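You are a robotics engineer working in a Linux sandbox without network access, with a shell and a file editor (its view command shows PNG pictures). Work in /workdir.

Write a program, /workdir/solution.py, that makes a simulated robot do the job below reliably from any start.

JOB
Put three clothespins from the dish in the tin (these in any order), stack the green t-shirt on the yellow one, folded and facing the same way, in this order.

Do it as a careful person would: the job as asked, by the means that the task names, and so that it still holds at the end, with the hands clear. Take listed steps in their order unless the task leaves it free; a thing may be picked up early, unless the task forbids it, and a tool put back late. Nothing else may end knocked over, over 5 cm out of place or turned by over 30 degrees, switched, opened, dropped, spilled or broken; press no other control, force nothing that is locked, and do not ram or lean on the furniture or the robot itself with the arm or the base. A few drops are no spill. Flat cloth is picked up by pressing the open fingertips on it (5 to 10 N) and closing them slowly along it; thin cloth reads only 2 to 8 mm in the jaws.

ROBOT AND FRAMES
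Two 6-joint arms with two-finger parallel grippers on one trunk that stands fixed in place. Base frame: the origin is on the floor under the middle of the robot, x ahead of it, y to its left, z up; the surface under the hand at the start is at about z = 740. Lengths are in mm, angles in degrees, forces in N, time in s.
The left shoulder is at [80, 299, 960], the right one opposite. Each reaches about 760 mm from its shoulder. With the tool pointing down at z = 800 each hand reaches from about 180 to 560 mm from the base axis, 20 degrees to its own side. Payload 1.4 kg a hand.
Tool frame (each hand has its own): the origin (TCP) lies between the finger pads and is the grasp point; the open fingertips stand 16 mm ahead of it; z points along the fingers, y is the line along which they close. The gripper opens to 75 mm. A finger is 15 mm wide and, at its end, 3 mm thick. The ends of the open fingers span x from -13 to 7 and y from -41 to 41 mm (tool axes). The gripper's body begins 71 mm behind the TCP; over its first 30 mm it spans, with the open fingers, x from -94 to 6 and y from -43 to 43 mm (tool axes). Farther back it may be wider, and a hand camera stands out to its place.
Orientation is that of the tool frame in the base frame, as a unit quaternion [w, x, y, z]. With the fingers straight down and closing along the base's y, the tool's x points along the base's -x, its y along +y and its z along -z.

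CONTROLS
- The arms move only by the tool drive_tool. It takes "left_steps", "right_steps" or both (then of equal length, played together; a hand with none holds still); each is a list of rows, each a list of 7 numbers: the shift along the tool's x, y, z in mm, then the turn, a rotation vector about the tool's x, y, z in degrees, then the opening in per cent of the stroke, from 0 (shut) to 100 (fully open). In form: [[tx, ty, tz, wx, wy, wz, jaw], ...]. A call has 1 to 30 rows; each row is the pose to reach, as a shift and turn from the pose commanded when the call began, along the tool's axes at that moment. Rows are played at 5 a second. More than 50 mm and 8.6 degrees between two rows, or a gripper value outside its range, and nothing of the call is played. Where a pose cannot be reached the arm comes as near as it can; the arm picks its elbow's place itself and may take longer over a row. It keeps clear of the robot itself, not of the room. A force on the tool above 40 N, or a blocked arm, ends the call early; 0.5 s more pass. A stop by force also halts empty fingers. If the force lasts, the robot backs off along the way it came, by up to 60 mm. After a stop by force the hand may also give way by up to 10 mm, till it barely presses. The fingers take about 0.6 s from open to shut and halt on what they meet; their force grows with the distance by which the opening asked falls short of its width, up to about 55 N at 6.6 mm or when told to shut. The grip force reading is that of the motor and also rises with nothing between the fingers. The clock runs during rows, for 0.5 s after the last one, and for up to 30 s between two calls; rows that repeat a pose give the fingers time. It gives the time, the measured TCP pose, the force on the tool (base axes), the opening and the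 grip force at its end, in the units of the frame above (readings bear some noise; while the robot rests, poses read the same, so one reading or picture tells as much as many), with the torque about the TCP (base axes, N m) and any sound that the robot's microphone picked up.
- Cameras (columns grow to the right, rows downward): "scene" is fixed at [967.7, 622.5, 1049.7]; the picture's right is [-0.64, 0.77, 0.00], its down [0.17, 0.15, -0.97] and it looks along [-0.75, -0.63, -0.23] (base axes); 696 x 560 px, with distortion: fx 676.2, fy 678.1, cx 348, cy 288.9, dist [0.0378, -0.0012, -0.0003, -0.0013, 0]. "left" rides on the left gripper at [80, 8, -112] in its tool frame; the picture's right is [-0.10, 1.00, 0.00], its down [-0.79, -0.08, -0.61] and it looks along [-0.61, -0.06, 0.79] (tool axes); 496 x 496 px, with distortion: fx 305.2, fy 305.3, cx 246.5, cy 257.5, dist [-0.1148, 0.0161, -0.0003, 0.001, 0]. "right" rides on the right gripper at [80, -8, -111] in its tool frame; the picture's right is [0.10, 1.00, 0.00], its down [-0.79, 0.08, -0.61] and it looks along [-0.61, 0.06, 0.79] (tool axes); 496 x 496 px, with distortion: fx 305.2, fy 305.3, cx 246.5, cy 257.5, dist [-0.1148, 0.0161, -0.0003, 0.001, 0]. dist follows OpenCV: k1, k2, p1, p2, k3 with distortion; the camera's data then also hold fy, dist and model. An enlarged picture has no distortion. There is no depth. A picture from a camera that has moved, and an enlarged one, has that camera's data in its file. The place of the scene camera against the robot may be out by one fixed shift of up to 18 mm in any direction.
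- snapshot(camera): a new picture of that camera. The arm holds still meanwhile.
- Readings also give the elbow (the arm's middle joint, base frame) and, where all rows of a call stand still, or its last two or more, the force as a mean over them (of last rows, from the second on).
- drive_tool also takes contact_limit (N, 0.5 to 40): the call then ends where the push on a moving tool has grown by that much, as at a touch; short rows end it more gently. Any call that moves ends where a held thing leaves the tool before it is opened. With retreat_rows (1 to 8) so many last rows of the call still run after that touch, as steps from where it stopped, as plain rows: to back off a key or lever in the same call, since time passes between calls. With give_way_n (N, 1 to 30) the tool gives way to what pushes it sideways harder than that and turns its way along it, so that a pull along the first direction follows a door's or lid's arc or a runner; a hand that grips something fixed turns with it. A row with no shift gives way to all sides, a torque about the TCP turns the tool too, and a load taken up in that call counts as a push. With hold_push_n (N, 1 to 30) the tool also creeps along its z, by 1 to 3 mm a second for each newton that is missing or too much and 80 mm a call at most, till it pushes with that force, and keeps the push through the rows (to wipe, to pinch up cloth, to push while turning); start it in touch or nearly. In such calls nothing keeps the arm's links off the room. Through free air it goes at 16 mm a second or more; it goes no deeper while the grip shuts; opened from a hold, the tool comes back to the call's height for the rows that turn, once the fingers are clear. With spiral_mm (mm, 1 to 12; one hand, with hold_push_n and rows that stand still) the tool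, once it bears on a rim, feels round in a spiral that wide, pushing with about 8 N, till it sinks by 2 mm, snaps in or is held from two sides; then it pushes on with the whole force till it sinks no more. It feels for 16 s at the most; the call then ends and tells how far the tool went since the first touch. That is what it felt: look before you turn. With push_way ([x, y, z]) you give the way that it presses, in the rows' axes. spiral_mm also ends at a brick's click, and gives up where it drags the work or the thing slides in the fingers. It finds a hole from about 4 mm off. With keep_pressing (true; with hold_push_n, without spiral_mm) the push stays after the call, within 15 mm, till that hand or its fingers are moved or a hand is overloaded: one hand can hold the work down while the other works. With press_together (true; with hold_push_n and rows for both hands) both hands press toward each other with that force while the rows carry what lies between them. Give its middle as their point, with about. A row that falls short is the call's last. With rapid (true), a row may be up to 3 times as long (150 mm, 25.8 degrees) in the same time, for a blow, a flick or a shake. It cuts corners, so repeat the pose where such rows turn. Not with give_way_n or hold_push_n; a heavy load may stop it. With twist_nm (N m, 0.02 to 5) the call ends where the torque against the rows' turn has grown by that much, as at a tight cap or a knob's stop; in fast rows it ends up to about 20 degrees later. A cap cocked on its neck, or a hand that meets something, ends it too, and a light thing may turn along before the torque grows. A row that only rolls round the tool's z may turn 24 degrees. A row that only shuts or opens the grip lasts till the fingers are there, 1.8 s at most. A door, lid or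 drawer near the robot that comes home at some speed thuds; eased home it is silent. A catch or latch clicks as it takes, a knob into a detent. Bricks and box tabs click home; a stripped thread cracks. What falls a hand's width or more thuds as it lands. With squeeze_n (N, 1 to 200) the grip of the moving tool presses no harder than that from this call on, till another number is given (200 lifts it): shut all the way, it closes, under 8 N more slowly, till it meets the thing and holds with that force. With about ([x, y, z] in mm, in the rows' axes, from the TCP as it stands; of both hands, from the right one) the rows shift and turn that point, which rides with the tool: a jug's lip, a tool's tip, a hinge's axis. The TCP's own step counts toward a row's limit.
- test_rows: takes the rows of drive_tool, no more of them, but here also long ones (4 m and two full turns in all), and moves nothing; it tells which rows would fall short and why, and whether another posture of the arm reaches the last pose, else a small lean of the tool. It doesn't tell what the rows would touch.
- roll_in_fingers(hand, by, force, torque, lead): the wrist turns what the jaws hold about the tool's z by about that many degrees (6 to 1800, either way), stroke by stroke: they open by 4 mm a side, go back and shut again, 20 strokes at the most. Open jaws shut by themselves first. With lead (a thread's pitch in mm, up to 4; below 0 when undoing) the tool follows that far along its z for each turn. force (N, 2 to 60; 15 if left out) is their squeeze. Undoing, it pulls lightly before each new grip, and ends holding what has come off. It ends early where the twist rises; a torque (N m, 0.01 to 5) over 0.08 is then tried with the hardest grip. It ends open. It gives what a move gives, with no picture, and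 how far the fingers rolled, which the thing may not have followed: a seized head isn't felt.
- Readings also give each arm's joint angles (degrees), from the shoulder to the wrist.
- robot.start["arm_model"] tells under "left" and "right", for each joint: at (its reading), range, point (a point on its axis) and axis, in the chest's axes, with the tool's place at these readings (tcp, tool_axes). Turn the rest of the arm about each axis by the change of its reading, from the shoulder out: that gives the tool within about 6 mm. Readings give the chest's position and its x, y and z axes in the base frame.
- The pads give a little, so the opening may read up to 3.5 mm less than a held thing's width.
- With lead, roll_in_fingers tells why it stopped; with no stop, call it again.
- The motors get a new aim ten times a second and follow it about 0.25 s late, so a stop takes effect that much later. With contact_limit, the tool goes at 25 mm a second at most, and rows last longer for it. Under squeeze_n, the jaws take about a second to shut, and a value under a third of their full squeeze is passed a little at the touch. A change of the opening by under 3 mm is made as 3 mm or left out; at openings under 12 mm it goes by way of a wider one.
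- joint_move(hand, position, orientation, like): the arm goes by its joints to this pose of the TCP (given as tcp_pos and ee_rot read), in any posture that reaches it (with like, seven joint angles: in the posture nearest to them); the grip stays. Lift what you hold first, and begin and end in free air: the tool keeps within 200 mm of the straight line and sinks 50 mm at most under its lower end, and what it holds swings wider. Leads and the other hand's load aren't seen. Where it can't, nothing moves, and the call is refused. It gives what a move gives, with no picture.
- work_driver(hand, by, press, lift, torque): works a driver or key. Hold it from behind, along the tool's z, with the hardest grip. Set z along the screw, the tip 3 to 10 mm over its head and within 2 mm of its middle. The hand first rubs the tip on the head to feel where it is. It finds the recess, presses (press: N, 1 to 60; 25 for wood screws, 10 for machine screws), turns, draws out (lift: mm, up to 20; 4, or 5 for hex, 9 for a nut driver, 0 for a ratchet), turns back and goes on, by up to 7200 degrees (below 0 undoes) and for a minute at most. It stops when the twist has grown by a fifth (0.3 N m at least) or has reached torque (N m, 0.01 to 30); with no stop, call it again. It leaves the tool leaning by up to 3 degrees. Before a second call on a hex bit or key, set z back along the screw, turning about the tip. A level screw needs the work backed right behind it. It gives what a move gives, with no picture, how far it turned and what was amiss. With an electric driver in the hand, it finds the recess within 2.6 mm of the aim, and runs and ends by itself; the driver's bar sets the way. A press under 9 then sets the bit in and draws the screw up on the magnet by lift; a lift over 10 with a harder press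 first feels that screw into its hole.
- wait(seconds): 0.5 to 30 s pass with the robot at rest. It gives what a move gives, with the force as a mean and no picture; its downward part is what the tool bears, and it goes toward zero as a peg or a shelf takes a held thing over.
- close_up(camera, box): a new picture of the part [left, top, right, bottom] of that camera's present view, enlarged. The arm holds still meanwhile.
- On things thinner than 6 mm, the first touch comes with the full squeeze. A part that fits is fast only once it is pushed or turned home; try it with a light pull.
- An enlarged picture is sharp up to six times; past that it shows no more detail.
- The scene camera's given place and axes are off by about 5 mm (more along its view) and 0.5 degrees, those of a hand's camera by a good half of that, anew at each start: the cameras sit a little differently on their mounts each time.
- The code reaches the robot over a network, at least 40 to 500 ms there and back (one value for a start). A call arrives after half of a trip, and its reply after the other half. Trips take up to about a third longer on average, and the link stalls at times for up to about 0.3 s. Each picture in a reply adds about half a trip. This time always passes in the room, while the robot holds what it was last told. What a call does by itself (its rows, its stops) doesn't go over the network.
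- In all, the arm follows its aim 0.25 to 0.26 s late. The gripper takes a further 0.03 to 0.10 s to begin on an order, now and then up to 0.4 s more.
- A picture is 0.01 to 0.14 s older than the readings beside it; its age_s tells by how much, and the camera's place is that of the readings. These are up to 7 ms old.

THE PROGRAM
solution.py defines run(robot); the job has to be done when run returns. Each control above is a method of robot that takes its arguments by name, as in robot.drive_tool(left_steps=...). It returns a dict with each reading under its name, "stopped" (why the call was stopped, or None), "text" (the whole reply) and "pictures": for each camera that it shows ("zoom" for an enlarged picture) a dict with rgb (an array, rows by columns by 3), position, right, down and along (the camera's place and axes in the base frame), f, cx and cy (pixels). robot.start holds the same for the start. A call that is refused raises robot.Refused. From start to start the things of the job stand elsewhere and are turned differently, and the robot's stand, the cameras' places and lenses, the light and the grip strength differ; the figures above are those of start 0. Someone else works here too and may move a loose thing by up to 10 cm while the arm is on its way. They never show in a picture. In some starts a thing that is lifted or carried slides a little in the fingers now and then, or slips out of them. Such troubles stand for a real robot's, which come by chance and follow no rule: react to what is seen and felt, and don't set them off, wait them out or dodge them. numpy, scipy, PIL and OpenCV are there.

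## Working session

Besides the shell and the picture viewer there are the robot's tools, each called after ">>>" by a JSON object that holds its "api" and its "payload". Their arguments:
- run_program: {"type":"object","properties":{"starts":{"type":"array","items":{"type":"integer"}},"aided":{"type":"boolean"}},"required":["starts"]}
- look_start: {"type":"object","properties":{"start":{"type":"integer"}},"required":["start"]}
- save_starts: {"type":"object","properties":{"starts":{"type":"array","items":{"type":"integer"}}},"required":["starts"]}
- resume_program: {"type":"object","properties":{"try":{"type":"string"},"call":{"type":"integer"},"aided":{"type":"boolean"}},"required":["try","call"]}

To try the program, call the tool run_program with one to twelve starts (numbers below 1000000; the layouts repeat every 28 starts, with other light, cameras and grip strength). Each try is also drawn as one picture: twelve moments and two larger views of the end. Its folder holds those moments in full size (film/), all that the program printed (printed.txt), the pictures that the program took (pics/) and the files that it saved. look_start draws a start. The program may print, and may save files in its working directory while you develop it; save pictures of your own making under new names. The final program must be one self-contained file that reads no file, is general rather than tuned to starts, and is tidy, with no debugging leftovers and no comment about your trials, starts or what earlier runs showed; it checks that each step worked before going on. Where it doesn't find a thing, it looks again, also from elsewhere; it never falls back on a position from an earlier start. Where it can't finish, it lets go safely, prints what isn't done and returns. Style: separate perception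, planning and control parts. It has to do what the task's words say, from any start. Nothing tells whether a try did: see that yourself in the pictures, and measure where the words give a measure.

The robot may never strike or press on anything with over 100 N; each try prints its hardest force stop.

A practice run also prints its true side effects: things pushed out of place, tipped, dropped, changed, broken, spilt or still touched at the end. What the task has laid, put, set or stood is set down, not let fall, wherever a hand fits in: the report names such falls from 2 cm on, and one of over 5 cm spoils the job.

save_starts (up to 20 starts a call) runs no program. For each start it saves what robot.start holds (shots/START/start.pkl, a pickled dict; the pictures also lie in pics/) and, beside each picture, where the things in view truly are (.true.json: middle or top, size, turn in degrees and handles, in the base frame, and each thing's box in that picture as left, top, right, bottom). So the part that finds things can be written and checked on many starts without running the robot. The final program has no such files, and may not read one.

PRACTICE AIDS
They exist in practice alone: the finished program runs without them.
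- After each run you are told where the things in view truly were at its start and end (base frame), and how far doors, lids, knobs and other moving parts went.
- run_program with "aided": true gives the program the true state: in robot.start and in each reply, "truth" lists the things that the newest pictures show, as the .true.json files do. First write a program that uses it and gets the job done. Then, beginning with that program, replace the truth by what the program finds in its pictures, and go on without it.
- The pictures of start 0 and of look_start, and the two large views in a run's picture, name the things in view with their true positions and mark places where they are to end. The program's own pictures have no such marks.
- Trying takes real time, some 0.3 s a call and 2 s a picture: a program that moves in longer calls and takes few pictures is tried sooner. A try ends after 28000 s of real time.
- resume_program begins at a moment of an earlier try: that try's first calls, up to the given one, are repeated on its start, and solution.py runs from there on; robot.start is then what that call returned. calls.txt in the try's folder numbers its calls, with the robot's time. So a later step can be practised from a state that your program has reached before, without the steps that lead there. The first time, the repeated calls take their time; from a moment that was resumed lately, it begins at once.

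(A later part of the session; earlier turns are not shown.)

```bash
cd /workdir && cat src/40_plan.py src/50_control.py
```

```text
# ----------------------------------------------------------------------------
# Planning: poses of the hands, and the place to spread the shirt
# ----------------------------------------------------------------------------

# Place, lean and camera direction of the left and the right hand for surveying the table.
FIRST_VIEWPOINTS = ((((300, 170, 1060), 12, 0), ((300, -170, 1060), 12, 0)),
                    (((360, 330, 980), 0, -25), ((340, -330, 1000), 0, 0)),
                    (((400, 200, 930), 0, 35), ((380, -200, 950), 5, -45)),
                    (((380, 400, 1000), 10, -10), ((520, -330, 1070), 25, 0)),
                    (((300, 280, 1000), 20, 5), ((300, -60, 1040), 15, 30)))
MORE_VIEWPOINTS = ((((330, 460, 1020), 10, 0), ((330, -460, 1020), 10, 0)),
                   (((430, 140, 1040), 25, 20), ((430, -140, 1040), 25, -20)))


def looking(hand, point, lean=0.0, yaw=None):
    return Step(np.array(point, float), tool_axes(bearing(hand, point), lean, yaw), STROKE)


def holding(hand, point, lean, roll=0.0):
    """A shut hand that leans away from its arm's base."""
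    return Step(np.array(point, float), tool_axes(bearing(hand, point), lean) @ turn("z", roll), 0.0)


def facing(hand, spot, z, distance, lean, swing=0.0):
    """A hand whose camera looks from the side at what hangs over a spot."""
    toward = bearing(hand, spot) - SIDE[hand] * swing
    axes = tool_axes(toward, lean)
    return Step(at_height(spot - heading(toward) * distance, z) - axes @ CAMERA, axes, STROKE)


def tips_at(spot, z, axes, opening=0.0):
    return Step(at_height(spot, z) - TIP_AHEAD * axes[:, 2], axes, opening)


def resting_on(spot, z, axes, opening):
    """The fingertips over a spot, with their lowest corner at a height."""
    return tips_at(spot, z - 7 * min(axes[2, 0], 0) + abs(axes[2, 1]) * opening / 2, axes, opening)


def shifted(step, shift, opening=None):
    return Step(step.point + shift, step.axes, step.opening if opening is None else opening)


def hand_points(step):
    """Points all over the outside of a gripper and its camera."""
    shares = np.linspace(0, 1, 9)[:, None, None]
    points = [(finger[:4] + shares * (finger[4:] - finger[:4])).reshape(-1, 3) for finger in gripper_parts(step.opening)[1:]]
    points.append([(x, y * half_width, z) for x in (-94, -44, 6) for y in (-1, 0, 1)
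                   for z, half_width in ((-71, 43), (-101, 44), (-115, 54))])
    points.append(CAMERA + np.array([[x, y, z] for x in (-20, 20) for y in (-28, 28) for z in (-20, 20)]))
    return np.concatenate(points) @ step.axes.T + step.point


def is_free(hand, step, boxes, margin=8.0):
    """Whether the arm can go down to a step without touching any of the boxes."""
    if not all(reachable(hand, step.point + rise * UP, step.axes, 2) for rise in (0, 30)):
        return False
    points = hand_points(step)
    return not any(np.any((box.distance(points) < margin) & (points[:, 2] < box.top + margin)) for box in boxes)


# Where a pinch is wanted, and how far it may move inward, turn and lean; the first lean is the best.
Wish = namedtuple("Wish", "start inward deepest opening yaw play leans z",
                  defaults=(sorted(range(-12, 52, 3), key=abs), TABLE_Z))
Pinch = namedtuple("Pinch", "step spot cost")


def plan_pinch(hand, wish, scene):
    """The pose with both fingertips level that comes nearest to a wish; None if there is none."""
    boxes = scene.obstacles(wish.z)
    choices = sorted((abs(off) + abs(lean - wish.leans[0]), wish.yaw + off, lean)
                     for off in range(-wish.play, wish.play + 1, 5) for lean in wish.leans)
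    for depth in range(0, wish.deepest + 1, 4):
        spot = wish.start + wish.inward * depth
        for cost, toward, lean in choices:
            step = resting_on(spot, wish.z, tool_axes(toward, lean), wish.opening)
            if is_free(hand, step, boxes):
                return Pinch(step, spot, cost + 4 * depth)
    return None


def at_tip(hand, shirt, tip, deepest):
    spot = shirt.inside(tip, 16)
    return Wish(spot, unit(spot - tip), deepest, 40.0, bearing(hand, spot), 45)


def helpful_holds(shirt, last):
    """The holds that bring the shirt nearer to lying flat and face down, best first, as a name and a tip for each hand.

    A shirt that hangs from a diagonal is laid as a triangle whose far tip is a sleeve. It is then laid by its
    sleeves, which spreads the hem, and at last by the hem. It ends face down only if each hand holds the side
    that is to lie on its side; else it is hung from a corner by the hand that should have that corner.
    """
    flat, misfit = fit_flat(shirt)
    body, body_misfit = fit_flat(shirt, 270, (-20, 0, 20))
    hem_is_spread = body_misfit < 8 and abs(body.yaw) < 35
    face = -1 if shirt.print_area() > 150 else 1
    if shirt.area > 110000 and misfit < 21 or shirt.area > 100000 and misfit < 30 and not hem_is_spread:
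        hem, sleeve = ({hand: flat.corner(shirt, part, face * SIDE[hand]) for hand in HANDS} for part in ("hem", "sleeve"))
    elif hem_is_spread:
        hem = {hand: body.corner(shirt, "hem", face * SIDE[hand]) for hand in HANDS}
        sleeve = {hand: shirt.tip(heading(115 * face * SIDE[hand])) for hand in HANDS}
    else:
        return triangle_holds(shirt, last)
    return ([("hem", hem)] * (last != "hem") + [("sleeves", sleeve)] * bool(sleeve["left"][1] > sleeve["right"][1] + 200)
            + [("diagonal", {hand: sleeve[hand], OTHER[hand]: hem[OTHER[hand]]}) for hand in HANDS]
            + [("corner", {hand: part[hand]}) for part in (sleeve, hem) for hand in HANDS])


def triangle_holds(shirt, last):
    """The holds for a triangle; one that shows the print has its sleeves on the right sides."""
    ends = {hand: shirt.tip(heading(115 * SIDE[hand])) for hand in HANDS}
    base = ends["left"] - ends["right"]
    away = -normal_of(unit(base))
    far = shirt.tip(away)
    if np.linalg.norm(base) < 350 or (far - ends["left"]) @ away < 170:
        return []
    hand = max(HANDS, key=lambda hand: np.linalg.norm(ends[hand] - far))
    if shirt.print_area() > 500 or last in ("corner", "diagonal"):
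        return [("sleeves", {hand: ends[hand], OTHER[hand]: far})]
    return [("corner", {hand: far}), ("corner", {OTHER[hand]: ends[hand]})]


def arms_cross(tips):
    """Whether one hand would come under or beyond the other arm."""
    return tips["left"][1] < tips["right"][1] + 70 or any(
        np.linalg.norm(np.linspace(arm_base(hand), tips[hand]) - tips[OTHER[hand]], axis=1).min() < 210 for hand in HANDS)


def plan_hold(shirt, scene, last):
    """The name and the wishes of the best hold that the hands reach without crossing, or None."""
    for name, tips in helpful_holds(shirt, last):
        if len(tips) == 2 and arms_cross(tips):
            continue
        wishes = {hand: at_tip(hand, shirt, tip, {"hem": 20, "sleeves": 52}.get(name, 32)) for hand, tip in tips.items()}
        if all(plan_pinch(hand, wish, scene) for hand, wish in wishes.items()):
            return name, wishes
    return None


def plan_pick_up(shirt, scene, skip):
    """A hand's wish at one of the tips that stand out the most, or in the middle of a shirt that lies on the pile."""
    if scene.pile.distance(shirt.middle) == 0:
        spot = (shirt.middle + scene.pile.middle) / 2
        return {"right": Wish(spot, unit(scene.pile.middle - spot), 20, 40.0, bearing("right", spot), 45)._replace(z=scene.pile.top + 4)}
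    tips = []
    for tip in sorted((shirt.tip(way) for way in COMPASS), key=lambda tip: -np.linalg.norm(tip - shirt.middle)):
        if all(np.linalg.norm(tip - other) > 40 for other in tips):
            tips.append(tip)
    for deepest in (8, 100):
        plans = []
        for tip, hand in product(tips, HANDS):
            wish = at_tip(hand, shirt, tip, deepest)
            pinch = plan_pinch(hand, wish, scene)
            if pinch is not None:
                askew = abs(wrap(angle_of(tip - shirt.middle) - bearing(hand, tip)))
                plans.append((pinch.cost + max(askew - 90, 0) / 2 - np.linalg.norm(tip - shirt.middle), {hand: wish}))
        if plans:
            return sorted(plans, key=lambda plan: plan[0])[skip % len(plans)][1]
    raise Failure("no hand reaches the t-shirt")


def plan_pin_grip(pin, boxes):
    """A hand and its plainest pose across a pin; close to the tin it opens less, tilts, and grips off the middle."""
    choices = product(range(0, 40, 2), (0, -14, 14), (0, -12, 12, -24, 24), (40.0, 29.0))
    for lean, tilt, along, opening in sorted(choices, key=lambda c: c[0] + 3 * abs(c[1]) + 2 * abs(c[2]) - 2 * c[3]):
        for hand in HANDS:
            toward = bearing(hand, pin.middle)
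            for yaw in sorted((pin.yaw, pin.yaw + 180), key=lambda yaw: abs(wrap(yaw - toward))):
                axes = tool_axes(toward, lean, yaw) @ twist([tilt, 0, 0])
                step = resting_on(pin.place(along, 0), TABLE_Z + (2.0 if tilt else 5.5), axes, opening)
                if is_free(hand, step, boxes, 0.5 if tilt else 3.0):
                    return hand, step
    raise Failure("no hand reaches a clothespin")


def plan_pin_place(hand, tin, number):
    """The pose that sets a pin across the tin, beside the others."""
    spot = tin.place((-27, 27, 0)[number % 3], 0)
    toward = bearing(hand, spot)
    yaw = toward + wrap(tin.yaw + 90 - toward, 180)
    return tips_at(spot, TABLE_Z + 7 + 3 * (number >= 2), tool_axes(toward, 0, yaw))


def plan_bed(scene):
    """Where the spread shirt has the most room, with its collar at the table's near edge."""
    def cost(flat):
        outline = flat.outline()
        lacking = [3 * (16 - scene.tin.distance(outline).min()), (16 - scene.dish.distance(outline).min()) / 2,
                   0.3 * (scene.lane()[0] + 20 - outline[:, 1].min()), 0.4 * (235 - flat.collar[0])]
        lacking += [np.linalg.norm(flat.place(SHIRT_LENGTH, SIDE[hand] * 60) - arm_base(hand)) - 675 for hand in HANDS]
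        if scene.basket is not None:
            lacking.append(0.8 * (80 - scene.basket.distance(outline).min()))
        return np.square(np.maximum(lacking, 0)).sum() + flat.yaw ** 2 / 2 + (flat.collar[1] - scene.lane_middle() / 2) ** 2 / 400

    right, left = scene.lane()
    return min((Flat(np.array([max(scene.calibration.near_edge(y) - 38, 195) + ahead, y]), yaw) for ahead in (0, 20, 40)
                for y in np.arange(right + 130, left - 200, 4) for yaw in range(-8, 9, 2)), key=cost)


def plan_hem_spot(scene):
    """Where the middle of the hem is set down so that both hands reach its corners well."""
    def cost(spot):
        corners = {hand: spot + [0, SIDE[hand] * 150] for hand in HANDS}
        lacking = [1.5 * (60 - scene.dish.distance(corners["left"])), (scene.lane()[0] + 40 - corners["right"][1]) / 2,
                   corners["left"][1] - scene.lane()[1], (590 - spot[0]) / 2]
        lacking += [np.linalg.norm(corners[hand] - arm_base(hand)) - 600 for hand in HANDS]
        if scene.basket is not None:
            lacking.append(75 - scene.basket.distance(corners["right"]))
        return np.square(np.maximum(lacking, 0)).sum() + (spot[1] - scene.lane_middle()) ** 2 / 100

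    return min((np.array(spot) for spot in product(range(520, 591, 10), np.arange(*scene.lane(), 10))), key=cost)


FOLD_LEANS = (29, 26, 23, 20, 16, 12)


def hold_fold(middle, z, yaw, gap):
    """Both hands at the corners of a packet's fold, leaning toward each other."""
    return {hand: tips_at(middle + heading(yaw + 90) * SIDE[hand] * gap / 2, z, tool_axes(yaw - SIDE[hand] * 90, FOLD_LEANS[0]))
            for hand in HANDS}


def plan_lay_on_pile(pile, gap):
    """The way of the hands that sets a hanging packet's collar on the pile's far end and draws its fold to the near end."""
    return [hold_fold(pile.place(ahead - 98, 0), pile.top + height, pile.yaw, gap)
            for ahead, height in ((205, 262), (205, 225), (176, 186), (92, 112), (25, 42), (0, 14))]


def plan_pile_shift(pile, gap):
    """The shift toward the lane that brings the pile within the reach of both hands."""
    for distance in range(0, 260, 5):
        shift = heading(93) * distance
        try:
            for steps in plan_lay_on_pile(pile._replace(middle=pile.middle + shift), gap):
                for hand, step in steps.items():
                    within_reach(hand, step.point, step.axes)
        except Failure:
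            continue
        return shift
    raise Failure("the pile is out of reach")


# ----------------------------------------------------------------------------
# Control
# ----------------------------------------------------------------------------

class Arms:
    """Moves the hands along routes of steps and keeps the newest readings."""

    ROW_SHIFT, ROW_TURN, MOST_ROWS, ROWS_A_SECOND = 49.0, 8.4, 30, 5

    def __init__(self, robot):
        self.robot, self.readings = robot, robot.start
        self.aim = {hand: Step(*self.pose(hand), self.opening(hand)) for hand in HANDS}

    def pose(self, hand):
        w, x, y, z = self.readings[hand + "_ee_rot"]
        return np.array(self.readings[hand + "_tcp_pos"], float), Rotation.from_quat([x, y, z, w]).as_matrix()

    def point(self, hand):
        return self.pose(hand)[0]

    def opening(self, hand):
        return float(self.readings[hand + "_grip_width"])

    def view(self, hand):
        picture = self.robot.snapshot(camera=hand)["pictures"][hand]
        return View(hand, picture, *self.pose(hand), self.readings[hand + "_joint angles"], self.opening(hand))

    def step(self, hand, shift=(0, 0, 0), opening=None):
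        """The hand's present aim, shifted or with another opening."""
        aim = self.aim[hand]
        return Step(aim.point + shift, aim.axes, aim.opening if opening is None else opening)

    def move(self, routes, speed=240.0, rest=0, **options):
        """Follows a route of steps with each hand, in time with one another."""
        rows = [{hand: self.aim[hand] for hand in routes}]
        for leg in zip(*routes.values()):
            goals = {hand: self._settled(hand, step) for hand, step in zip(routes, leg)}
            for row in self._between(rows[-1], goals, min(speed / self.ROWS_A_SECOND, self.ROW_SHIFT)):
                row = {hand: self._settled(hand, step) for hand, step in row.items()}
                rows += self._between(rows[-1], row, self.ROW_SHIFT)
        rows = rows[1:] + rows[-1:] * rest
        for first in range(0, len(rows), self.MOST_ROWS):
            self._play(rows[first:first + self.MOST_ROWS], options)

    @staticmethod
    def _settled(hand, step):
        return step._replace(axes=within_reach(hand, step.point, step.axes))

    def _between(self, starts, goals, stride):
        turns = {hand: tilt_and_roll(hand, starts[hand], goals[hand]) for hand in goals}
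        count = int(np.ceil(max(max(np.linalg.norm(goals[hand].point - starts[hand].point) / stride,
                                    np.linalg.norm(turns[hand]) / self.ROW_TURN, 1.0) for hand in goals) - 1e-6))
        return [{hand: Step(start.point + share * (goals[hand].point - start.point),
                            start.axes @ twist(share * turns[hand] * [1, 1, 0]) @ turn("z", share * turns[hand][2]),
                            start.opening + share * (goals[hand].opening - start.opening))
                 for hand, start in starts.items()} for share in np.arange(1, count + 1) / count]

    def _play(self, rows, options):
        steps = {}
        for hand in rows[0]:
            aim = self.aim[hand]
            steps[hand + "_steps"] = [
                [*((row[hand].point - aim.point) @ aim.axes).tolist(), *twist_between(aim.axes, row[hand].axes).tolist(),
                 float(np.clip(100 * row[hand].opening / STROKE, 0, 100))] for row in rows]
        self.readings = self.robot.drive_tool(**steps, **options)
        trouble = self.readings["stopped"] or next((key for key in self.readings if "out of reach" in key), None)
        for hand, goal in rows[-1].items():
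            if trouble:
                shut = self.aim[hand].opening == 0 and self.opening(hand) < 26
                goal = Step(*self.pose(hand), 0.0 if shut else self.opening(hand))
            self.aim[hand] = goal
        if trouble:
            raise Failure(f"a move was stopped: {trouble}")
```

```bash
cd /workdir && cat src/55_skills.py
```

```text
class Worker:
    """The skills that the job is made of: looking, pinching, carrying and laying cloth."""

    LEAST_CLOTH = 0.8       # the thinnest grip that holds cloth

    def __init__(self, robot):
        self.arms = Arms(robot)
        self.troubles = (Failure, robot.Refused)
        self.scene = None

    # Looking

    def survey(self):
        """Looks over the table with both hands, from more places if something is not found."""
        views = [self.arms.view(hand) for hand in HANDS]
        for viewpoints in (FIRST_VIEWPOINTS, MORE_VIEWPOINTS):
            for pair in viewpoints:
                self.arms.move({hand: [looking(hand, *pose)] for hand, pose in zip(HANDS, pair)}, rest=1)
                views += [self.arms.view(hand) for hand in HANDS]
            self.scene = Scene(views)
            if not self.scene.missing():
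                return
        raise Failure("not found: " + ", ".join(self.scene.missing()))

    def view(self, hand):
        return self.scene.calibration.apply(self.arms.view(hand))

    def view_from(self, hand, point, lean=0.0, yaw=None):
        self.arms.move({hand: [looking(hand, point, lean, yaw)]}, rest=1)
        return self.scene.calibration.refine([self.arms.view(hand)])[0]

    def look_at_shirt(self, z=TABLE_Z + 5):
        """The shirt's silhouette, from over the lane and, where part of it is out of view, from further aside."""
        views = []
        for apart in (135, 300):
            for x, height, lean in ((290, 1060, 8), (480, 1050, 22)):
                self.arms.move({hand: [looking(hand, (x, self.scene.lane_middle() + SIDE[hand] * apart, height), lean, 0)]
                                for hand in HANDS}, rest=1)
                views += [self.arms.view(hand) for hand in HANDS]
            shirt = find_shirt(self.scene.calibration.refine(views, z), z)
            if shirt is not None and not (grown(shirt.mask, 3) & shirt.unseen).any():
                break
        if shirt is None:
            raise Failure("the green t-shirt is not to be seen")
        return shirt

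    # Moving

    def level(self, hand, step):
        """The step to command so that the tool is truly turned as the step says."""
        joints = joint_angles(hand, step.point, step.axes)
        if joints is None:
            return step
        error = step.axes @ turn("z", SIDE[hand] * joints[-1]) @ self.scene.calibration.error[hand][:3]
        return step._replace(axes=twist(error).T @ step.axes)

    def aside(self, hand):
        return looking(hand, (300, SIDE[hand] * max(SIDE[hand] * self.scene.lane_middle() + 400, 385), 1000))

    def make_room(self, working):
        for hand in HANDS:
            if hand not in working and np.linalg.norm(self.arms.aim[hand].point - self.aside(hand).point) > 5:
                self.arms.move({hand: [self.aside(hand)]})

    def holders(self):
        return [hand for hand in HANDS if self.arms.aim[hand].opening == 0 and self.arms.opening(hand) > self.LEAST_CLOTH]

    def carry(self, routes, **options):
        """Moves, and makes sure that nothing has slipped out of a hand."""
        before = self.holders()
        self.arms.move(routes, **options)
        if set(before) - set(self.holders()):
            raise Failure("the t-shirt slipped out of a hand")

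    def carry_both(self, pairs, **options):
        self.carry({hand: [pair[hand] for pair in pairs] for hand in HANDS}, **options)

    def shut(self, routes):
        """Plays closing rows; cloth that gives way in the jaws may stop them, and then they are finished."""
        try:
            self.arms.move(routes)
        except Failure:
            self.arms.move({hand: [self.arms.step(hand, UP * dz, 0.0) for dz in (-3, 0, -3, 0)] for hand in routes})

    # Cloth on the table

    def pinch(self, wishes, shirt, thickness=4.0):
        """Pinches up the cloth with each hand, aimed by a look from close above, and gives the places.

        A hand that catches no cloth tries once more, further in.
        """
        pinches = {hand: plan_pinch(hand, wish, self.scene) for hand, wish in wishes.items()}
        if None in pinches.values():
            raise Failure("a hand does not reach its place on the t-shirt")
        self.make_room(wishes)
        for further, heights in ((0, (115, 45)), (12, (45,))):
            empty = [hand for hand in wishes if hand not in self.holders()]
            goals = {hand: self.level(hand, pinches[hand].step) for hand in empty}
            self.arms.move({hand: [shifted(goal, UP * height - goal.axes[:, 2] * 35) for height in heights] for hand, goal in goals.items()}, rest=1)
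            for hand in empty:
                wish = wishes[hand]
                shift = shirt.shift_in(self.view(hand), pinches[hand].spot, wish.z + thickness) + wish.inward * further
                pinches[hand] = plan_pinch(hand, wish._replace(start=wish.start + shift), self.scene) or pinches[hand]
            self.press_and_close({hand: self.level(hand, pinches[hand].step) for hand in empty}, further / 4)
            if set(wishes) <= set(self.holders()):
                return {hand: pinch.spot for hand, pinch in pinches.items()}
        raise Failure("a pinch caught no cloth")

    def press_and_close(self, goals, harder):
        """Presses the open fingertips on the cloth and closes them along it; a stretched arm is softer and is aimed deeper."""
        arms, routes = self.arms, {}
        depth = {hand: np.interp(np.linalg.norm(goal.point[:2] - arm_base(hand)), (230, 480), (0.5, 5.5)) + harder
                 for hand, goal in goals.items()}
        try:
            arms.move({hand: [shifted(goal, UP * height) for height in (42, 24, 8, -depth[hand])] for hand, goal in goals.items()})
        except Failure:
            if any(arms.point(hand)[2] > goal.point[2] + 20 for hand, goal in goals.items()):
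                raise
        for hand, goal in goals.items():
            ease = UP * np.clip(arms.point(hand)[2] - arms.aim[hand].point[2] - max(depth[hand], 3), -4, 20)
            rub = goal.axes[:, 0] * [1.3, 1.3, 0]
            routes[hand] = [arms.step(hand, ease + rub * (-1) ** k, goal.opening * max(1 - k / 3, 0)) for k in range(1, 6)]
            routes[hand].append(arms.step(hand, ease + UP * 12, 0.0))
        self.shut(routes)

    def let_go(self, sweeps, opening=30.0):
        """Opens each hand a little, sweeps it off the cloth and draws it up and back."""
        arms, routes = self.arms, {}
        for hand, sweep in sweeps.items():
            sweep, back = at_height(sweep, 0), arms.aim[hand].axes[:, 2] * [-1, -1, 0]
            sweep[0] = max(sweep[0], min(TRUNK_FRONT + 35 - arms.aim[hand].point[0], -5))
            routes[hand] = [arms.step(hand, shift, opening) for shift in (
                unit(sweep) * 3, unit(sweep) * 6, sweep * 0.6 + UP, sweep + UP * 2,
                sweep * 1.1 + UP * 32, sweep / 2 + UP * 170 + back * 90)]
        arms.move(routes)

    def fold_over(self, shifts, rise, end, sweep, opening, last_axes=None):
        """Carries the pinched cloth over in an arc and lets go."""
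        routes = {}
        for hand, shift in shifts.items():
            start = self.arms.aim[hand]
            tips = start.point + TIP_AHEAD * start.axes[:, 2]
            turning = np.zeros(3) if last_axes is None else twist_between(start.axes, last_axes[hand])
            routes[hand] = []
            for phase in np.linspace(0, np.pi, 8)[1:]:
                share = (1 - np.cos(phase)) / 4 + phase / np.pi / 2
                height = rise * np.linalg.norm(shift) / 2 * np.sin(phase) + end * share
                routes[hand].append(tips_at(tips[:2] + shift * share, tips[2] + height, start.axes @ twist(turning * share)))
        self.carry(routes, speed=170)
        self.let_go({hand: unit(shift) * sweep for hand, shift in shifts.items()}, opening)

    def push_pile(self, shift):
        """Slides the pile sideways with the open fingers of the right hand."""
        hand, box = "right", self.scene.pile
        way = box.axes()[1] * np.sign(shift @ box.axes()[1])
        start = box.middle - way * (box.size[1] / 2 + 7)
        stops = (start - way * 35, start + shift)
        poses = (tool_axes(angle_of(-way), lean) for lean in range(-8, 40, 2))
        axes = next((axes for axes in poses if all(is_free(hand, tips_at(stop, TABLE_Z + 8, axes), []) for stop in stops)), None)
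        if axes is None:
            raise Failure("the pile is out of reach")

        def at(spot, height):
            return self.level(hand, tips_at(spot, TABLE_Z + height, axes, STROKE))

        self.make_room([hand])
        self.arms.move({hand: [at(stops[0], 190), at(stops[0], 60)]})
        self.arms.move({hand: [at(stops[0], 8), at(start - way * 5, 8), at(stops[1], 8)]}, speed=70, rest=1)
        self.arms.move({hand: [at(stops[1] - way * 25, 10), at(stops[1] - way * 30, 190)]})
        self.scene.pile = box._replace(middle=box.middle + shift)

    # Cloth in the air

    def abreast(self, middle, z, gap, lean, roll=0.0, yaw=0.0):
        """Steps for both shut hands, side by side; roll turns them toward each other."""
        return {hand: holding(hand, at_height(middle + heading(yaw + 90) * SIDE[hand] * gap / 2, z), lean, SIDE[hand] * roll)
                for hand in HANDS}

    def carry_abreast(self, stations, **options):
        self.carry_both([self.abreast(*station) for station in stations], **options)

    def lift(self, middle, gap):
        """Raises both pinches clear of the table and brings the hands abreast."""
        goals = self.abreast(middle, 1000, gap, 30)
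        ways = {hand: at_height(goals[hand].point - self.arms.aim[hand].point, 0) for hand in HANDS}
        self.carry({hand: [self.arms.step(hand, way * 0.03 + UP * 45), self.arms.step(hand, way * 0.3 + UP * 110), goals[hand]]
                    for hand, way in ways.items()})

    def stretch(self, middle, z, gap, lean, roll=0.0):
        """Draws the hands apart till the cloth holds them back; gives the gap at which it is just taut."""
        while gap < 560:
            self.carry_abreast([(middle, z, gap, lean, roll)])
            reached = self.arms.point("left")[1] - self.arms.point("right")[1]
            if gap - reached > 7:
                return reached - (gap - reached) / 4
            gap += 24
        raise Failure("the t-shirt does not come taut")

    def hanging_spot(self, hand):
        return np.array([450.0, np.clip(self.scene.lane_middle(), -50, 50) + 70 * SIDE[hand]])

    def hang_up(self, hand, wish, shirt):
        """Lifts the shirt by one pinch, with the hand rolled so that the cloth hangs free of it."""
        inward = at_height(shirt.middle - self.pinch({hand: wish}, shirt)[hand], 0)
        roll = np.clip(-angle_of(inward @ self.arms.aim[hand].axes), -108, 108)
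        spot, length = self.hanging_spot(hand), 300 if shirt.area < 60000 else 440
        self.carry({hand: [self.arms.step(hand, inward * 0.4 + UP * 150),
                           holding(hand, at_height((shirt.middle + spot) / 2, 850 + length * 0.7), 45, roll / 2),
                           holding(hand, at_height(spot, 980 + length), 80, roll)]})

    def find_lowest(self, holder):
        """Brings the hanging shirt's end before the free hand's camera; gives its height."""
        hand, spot = OTHER[holder], self.hanging_spot(holder)
        self.carry({hand: [facing(hand, spot, 1000, 330, 65)]}, rest=2)
        for _ in range(3):
            low = lowest_height(self.view(hand), self.arms.point(holder))
            if low is not None and low < 1090:
                height = np.clip(low, 915, 1030)
                if height != low:
                    self.carry({holder: [self.arms.step(holder, UP * (height - low))]}, speed=160, rest=2)
                return height
            self.carry({holder: [self.arms.step(holder, -UP * 100)]}, speed=160, rest=3)
        raise Failure("no t-shirt is seen to hang from the hand")

    def take_lowest(self, holder):
        """Takes the hanging shirt's lowest corner with the free hand; gives the distance between the hands."""
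        hand, spot, height = OTHER[holder], self.hanging_spot(holder), self.find_lowest(holder)
        for _ in range(3):
            views = []
            for swing in (-35, 28, 0):
                self.carry({hand: [facing(hand, spot, height, 280, 75, swing)]}, rest=1)
                views.append(self.view(hand))
            corner = lowest_corner(views, self.arms.point(holder), height)
            if corner is None:
                continue
            grip = self.level(hand, Step(corner, tool_axes(bearing(hand, corner), 98), STROKE))
            ahead = grip.axes[:, 2]
            self.carry({hand: [shifted(grip, ahead * -90), shifted(grip, ahead * 4)]}, speed=130, rest=1)
            self.shut({hand: [shifted(grip, ahead * (6, 4)[k % 2], opening) for k, opening in enumerate((50, 25, 0, 0, 0))]})
            if hand in self.holders():
                return np.linalg.norm(self.arms.point(holder) - corner)
            self.carry({hand: [shifted(grip, ahead * distance) for distance in (-4, -10, -100)]})
        raise Failure("the t-shirt's lowest corner was not caught")

    def lay_toward(self, gap, depth, near, far=None, roll=0.0):
        """Sets the hanging shirt's end down at a far spot of the lane and draws the hands toward the robot."""
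        right, left = np.add(self.scene.lane(), (40, -55))
        narrow = min(gap, left - right)
        y = np.clip(0 if far is None else far[1], right + narrow / 2, left - narrow / 2)
        far_x, far_y = (near + depth + 50, y) if far is None else far
        stations = [(far_x, depth + 70, 80, 0), (far_x, depth - 15, 75, 0), (far_x - 70, depth - 48, 65, 0)]
        for ahead, least, lean, done in ((110, 145, 30, 0.35), (30, 80, 10, 0.9)):
            stations.append((near + ahead, max(depth + 18 - 0.95 * (far_x - near - ahead), least), lean, done))
        self.carry_abreast([(np.array([x, far_y + (y - far_y) * done]), TABLE_Z + height, gap + (narrow - gap) * done, lean, roll * (1 - done / 2))
                            for x, height, lean, done in stations + [(near, 32, 0, 1)]], speed=200)
        self.let_go({hand: (-10, 0) for hand in HANDS}, 36.0)

    def lay_away(self, gap, bed):
        """Sets the collar of a shirt that hangs by its hem on its bed and draws the hands away from the robot."""
        low = 32 if self.scene.dish.distance(bed.place(400, gap / 2)) < 28 else 20
        cramped = self.scene.basket is not None and self.scene.basket.distance(bed.place(330, -gap / 2)) < 100
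        self.carry_abreast([(bed.place(along, 0), TABLE_Z + height, gap, lean, -40 * cramped * (along > 100), bed.yaw) for along, height, lean in (
            (20, 440, 45), (30, 380, 40), (210, 200, 35), (345, 60, 35), (400, low, 35))], speed=200)
        self.let_go({hand: heading(bed.yaw) * 12 for hand in HANDS})

    def recover(self):
        """Frees the hands after a trouble; where setting down fails too, each hand opens and rises by itself."""
        for _ in range(2):
            try:
                return self.put_down()
            except self.troubles as trouble:
                print(f"Could not set down: {trouble}.")
        for hand in HANDS:
            try:
                self.arms.move({hand: [self.arms.step(hand, UP * 3, 50), self.aside(hand)]}, speed=120)
            except self.troubles as trouble:
                print(f"The {hand} hand is not clear: {trouble}.")

    def put_down(self):
        """Sets down whatever the hands hold, in the lane, and lifts them."""
        arms, holders = self.arms, self.holders()
        for hand in set(HANDS) - set(holders):
            arms.move({hand: [arms.step(hand, UP * 3, 40), arms.step(hand, UP * max(960 - arms.aim[hand].point[2], 6), 40)]})
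        if not holders:
            return
        self.make_room(holders)
        if any(arms.aim[hand].point[2] > TABLE_Z + 50 for hand in holders):
            middle = np.array([470.0, self.scene.lane_middle()])
            high = max(1000.0, *(arms.aim[hand].point[2] for hand in holders))
            stations = [self.abreast(middle, z, 200 * (len(holders) - 1), lean) for z, lean in ((high, 50), (TABLE_Z + 80, 10))]
            arms.move({hand: [station[hand] for station in stations] for hand in holders}, speed=180)
        self.let_go({hand: (-10, 0) for hand in holders}, 50.0)
```

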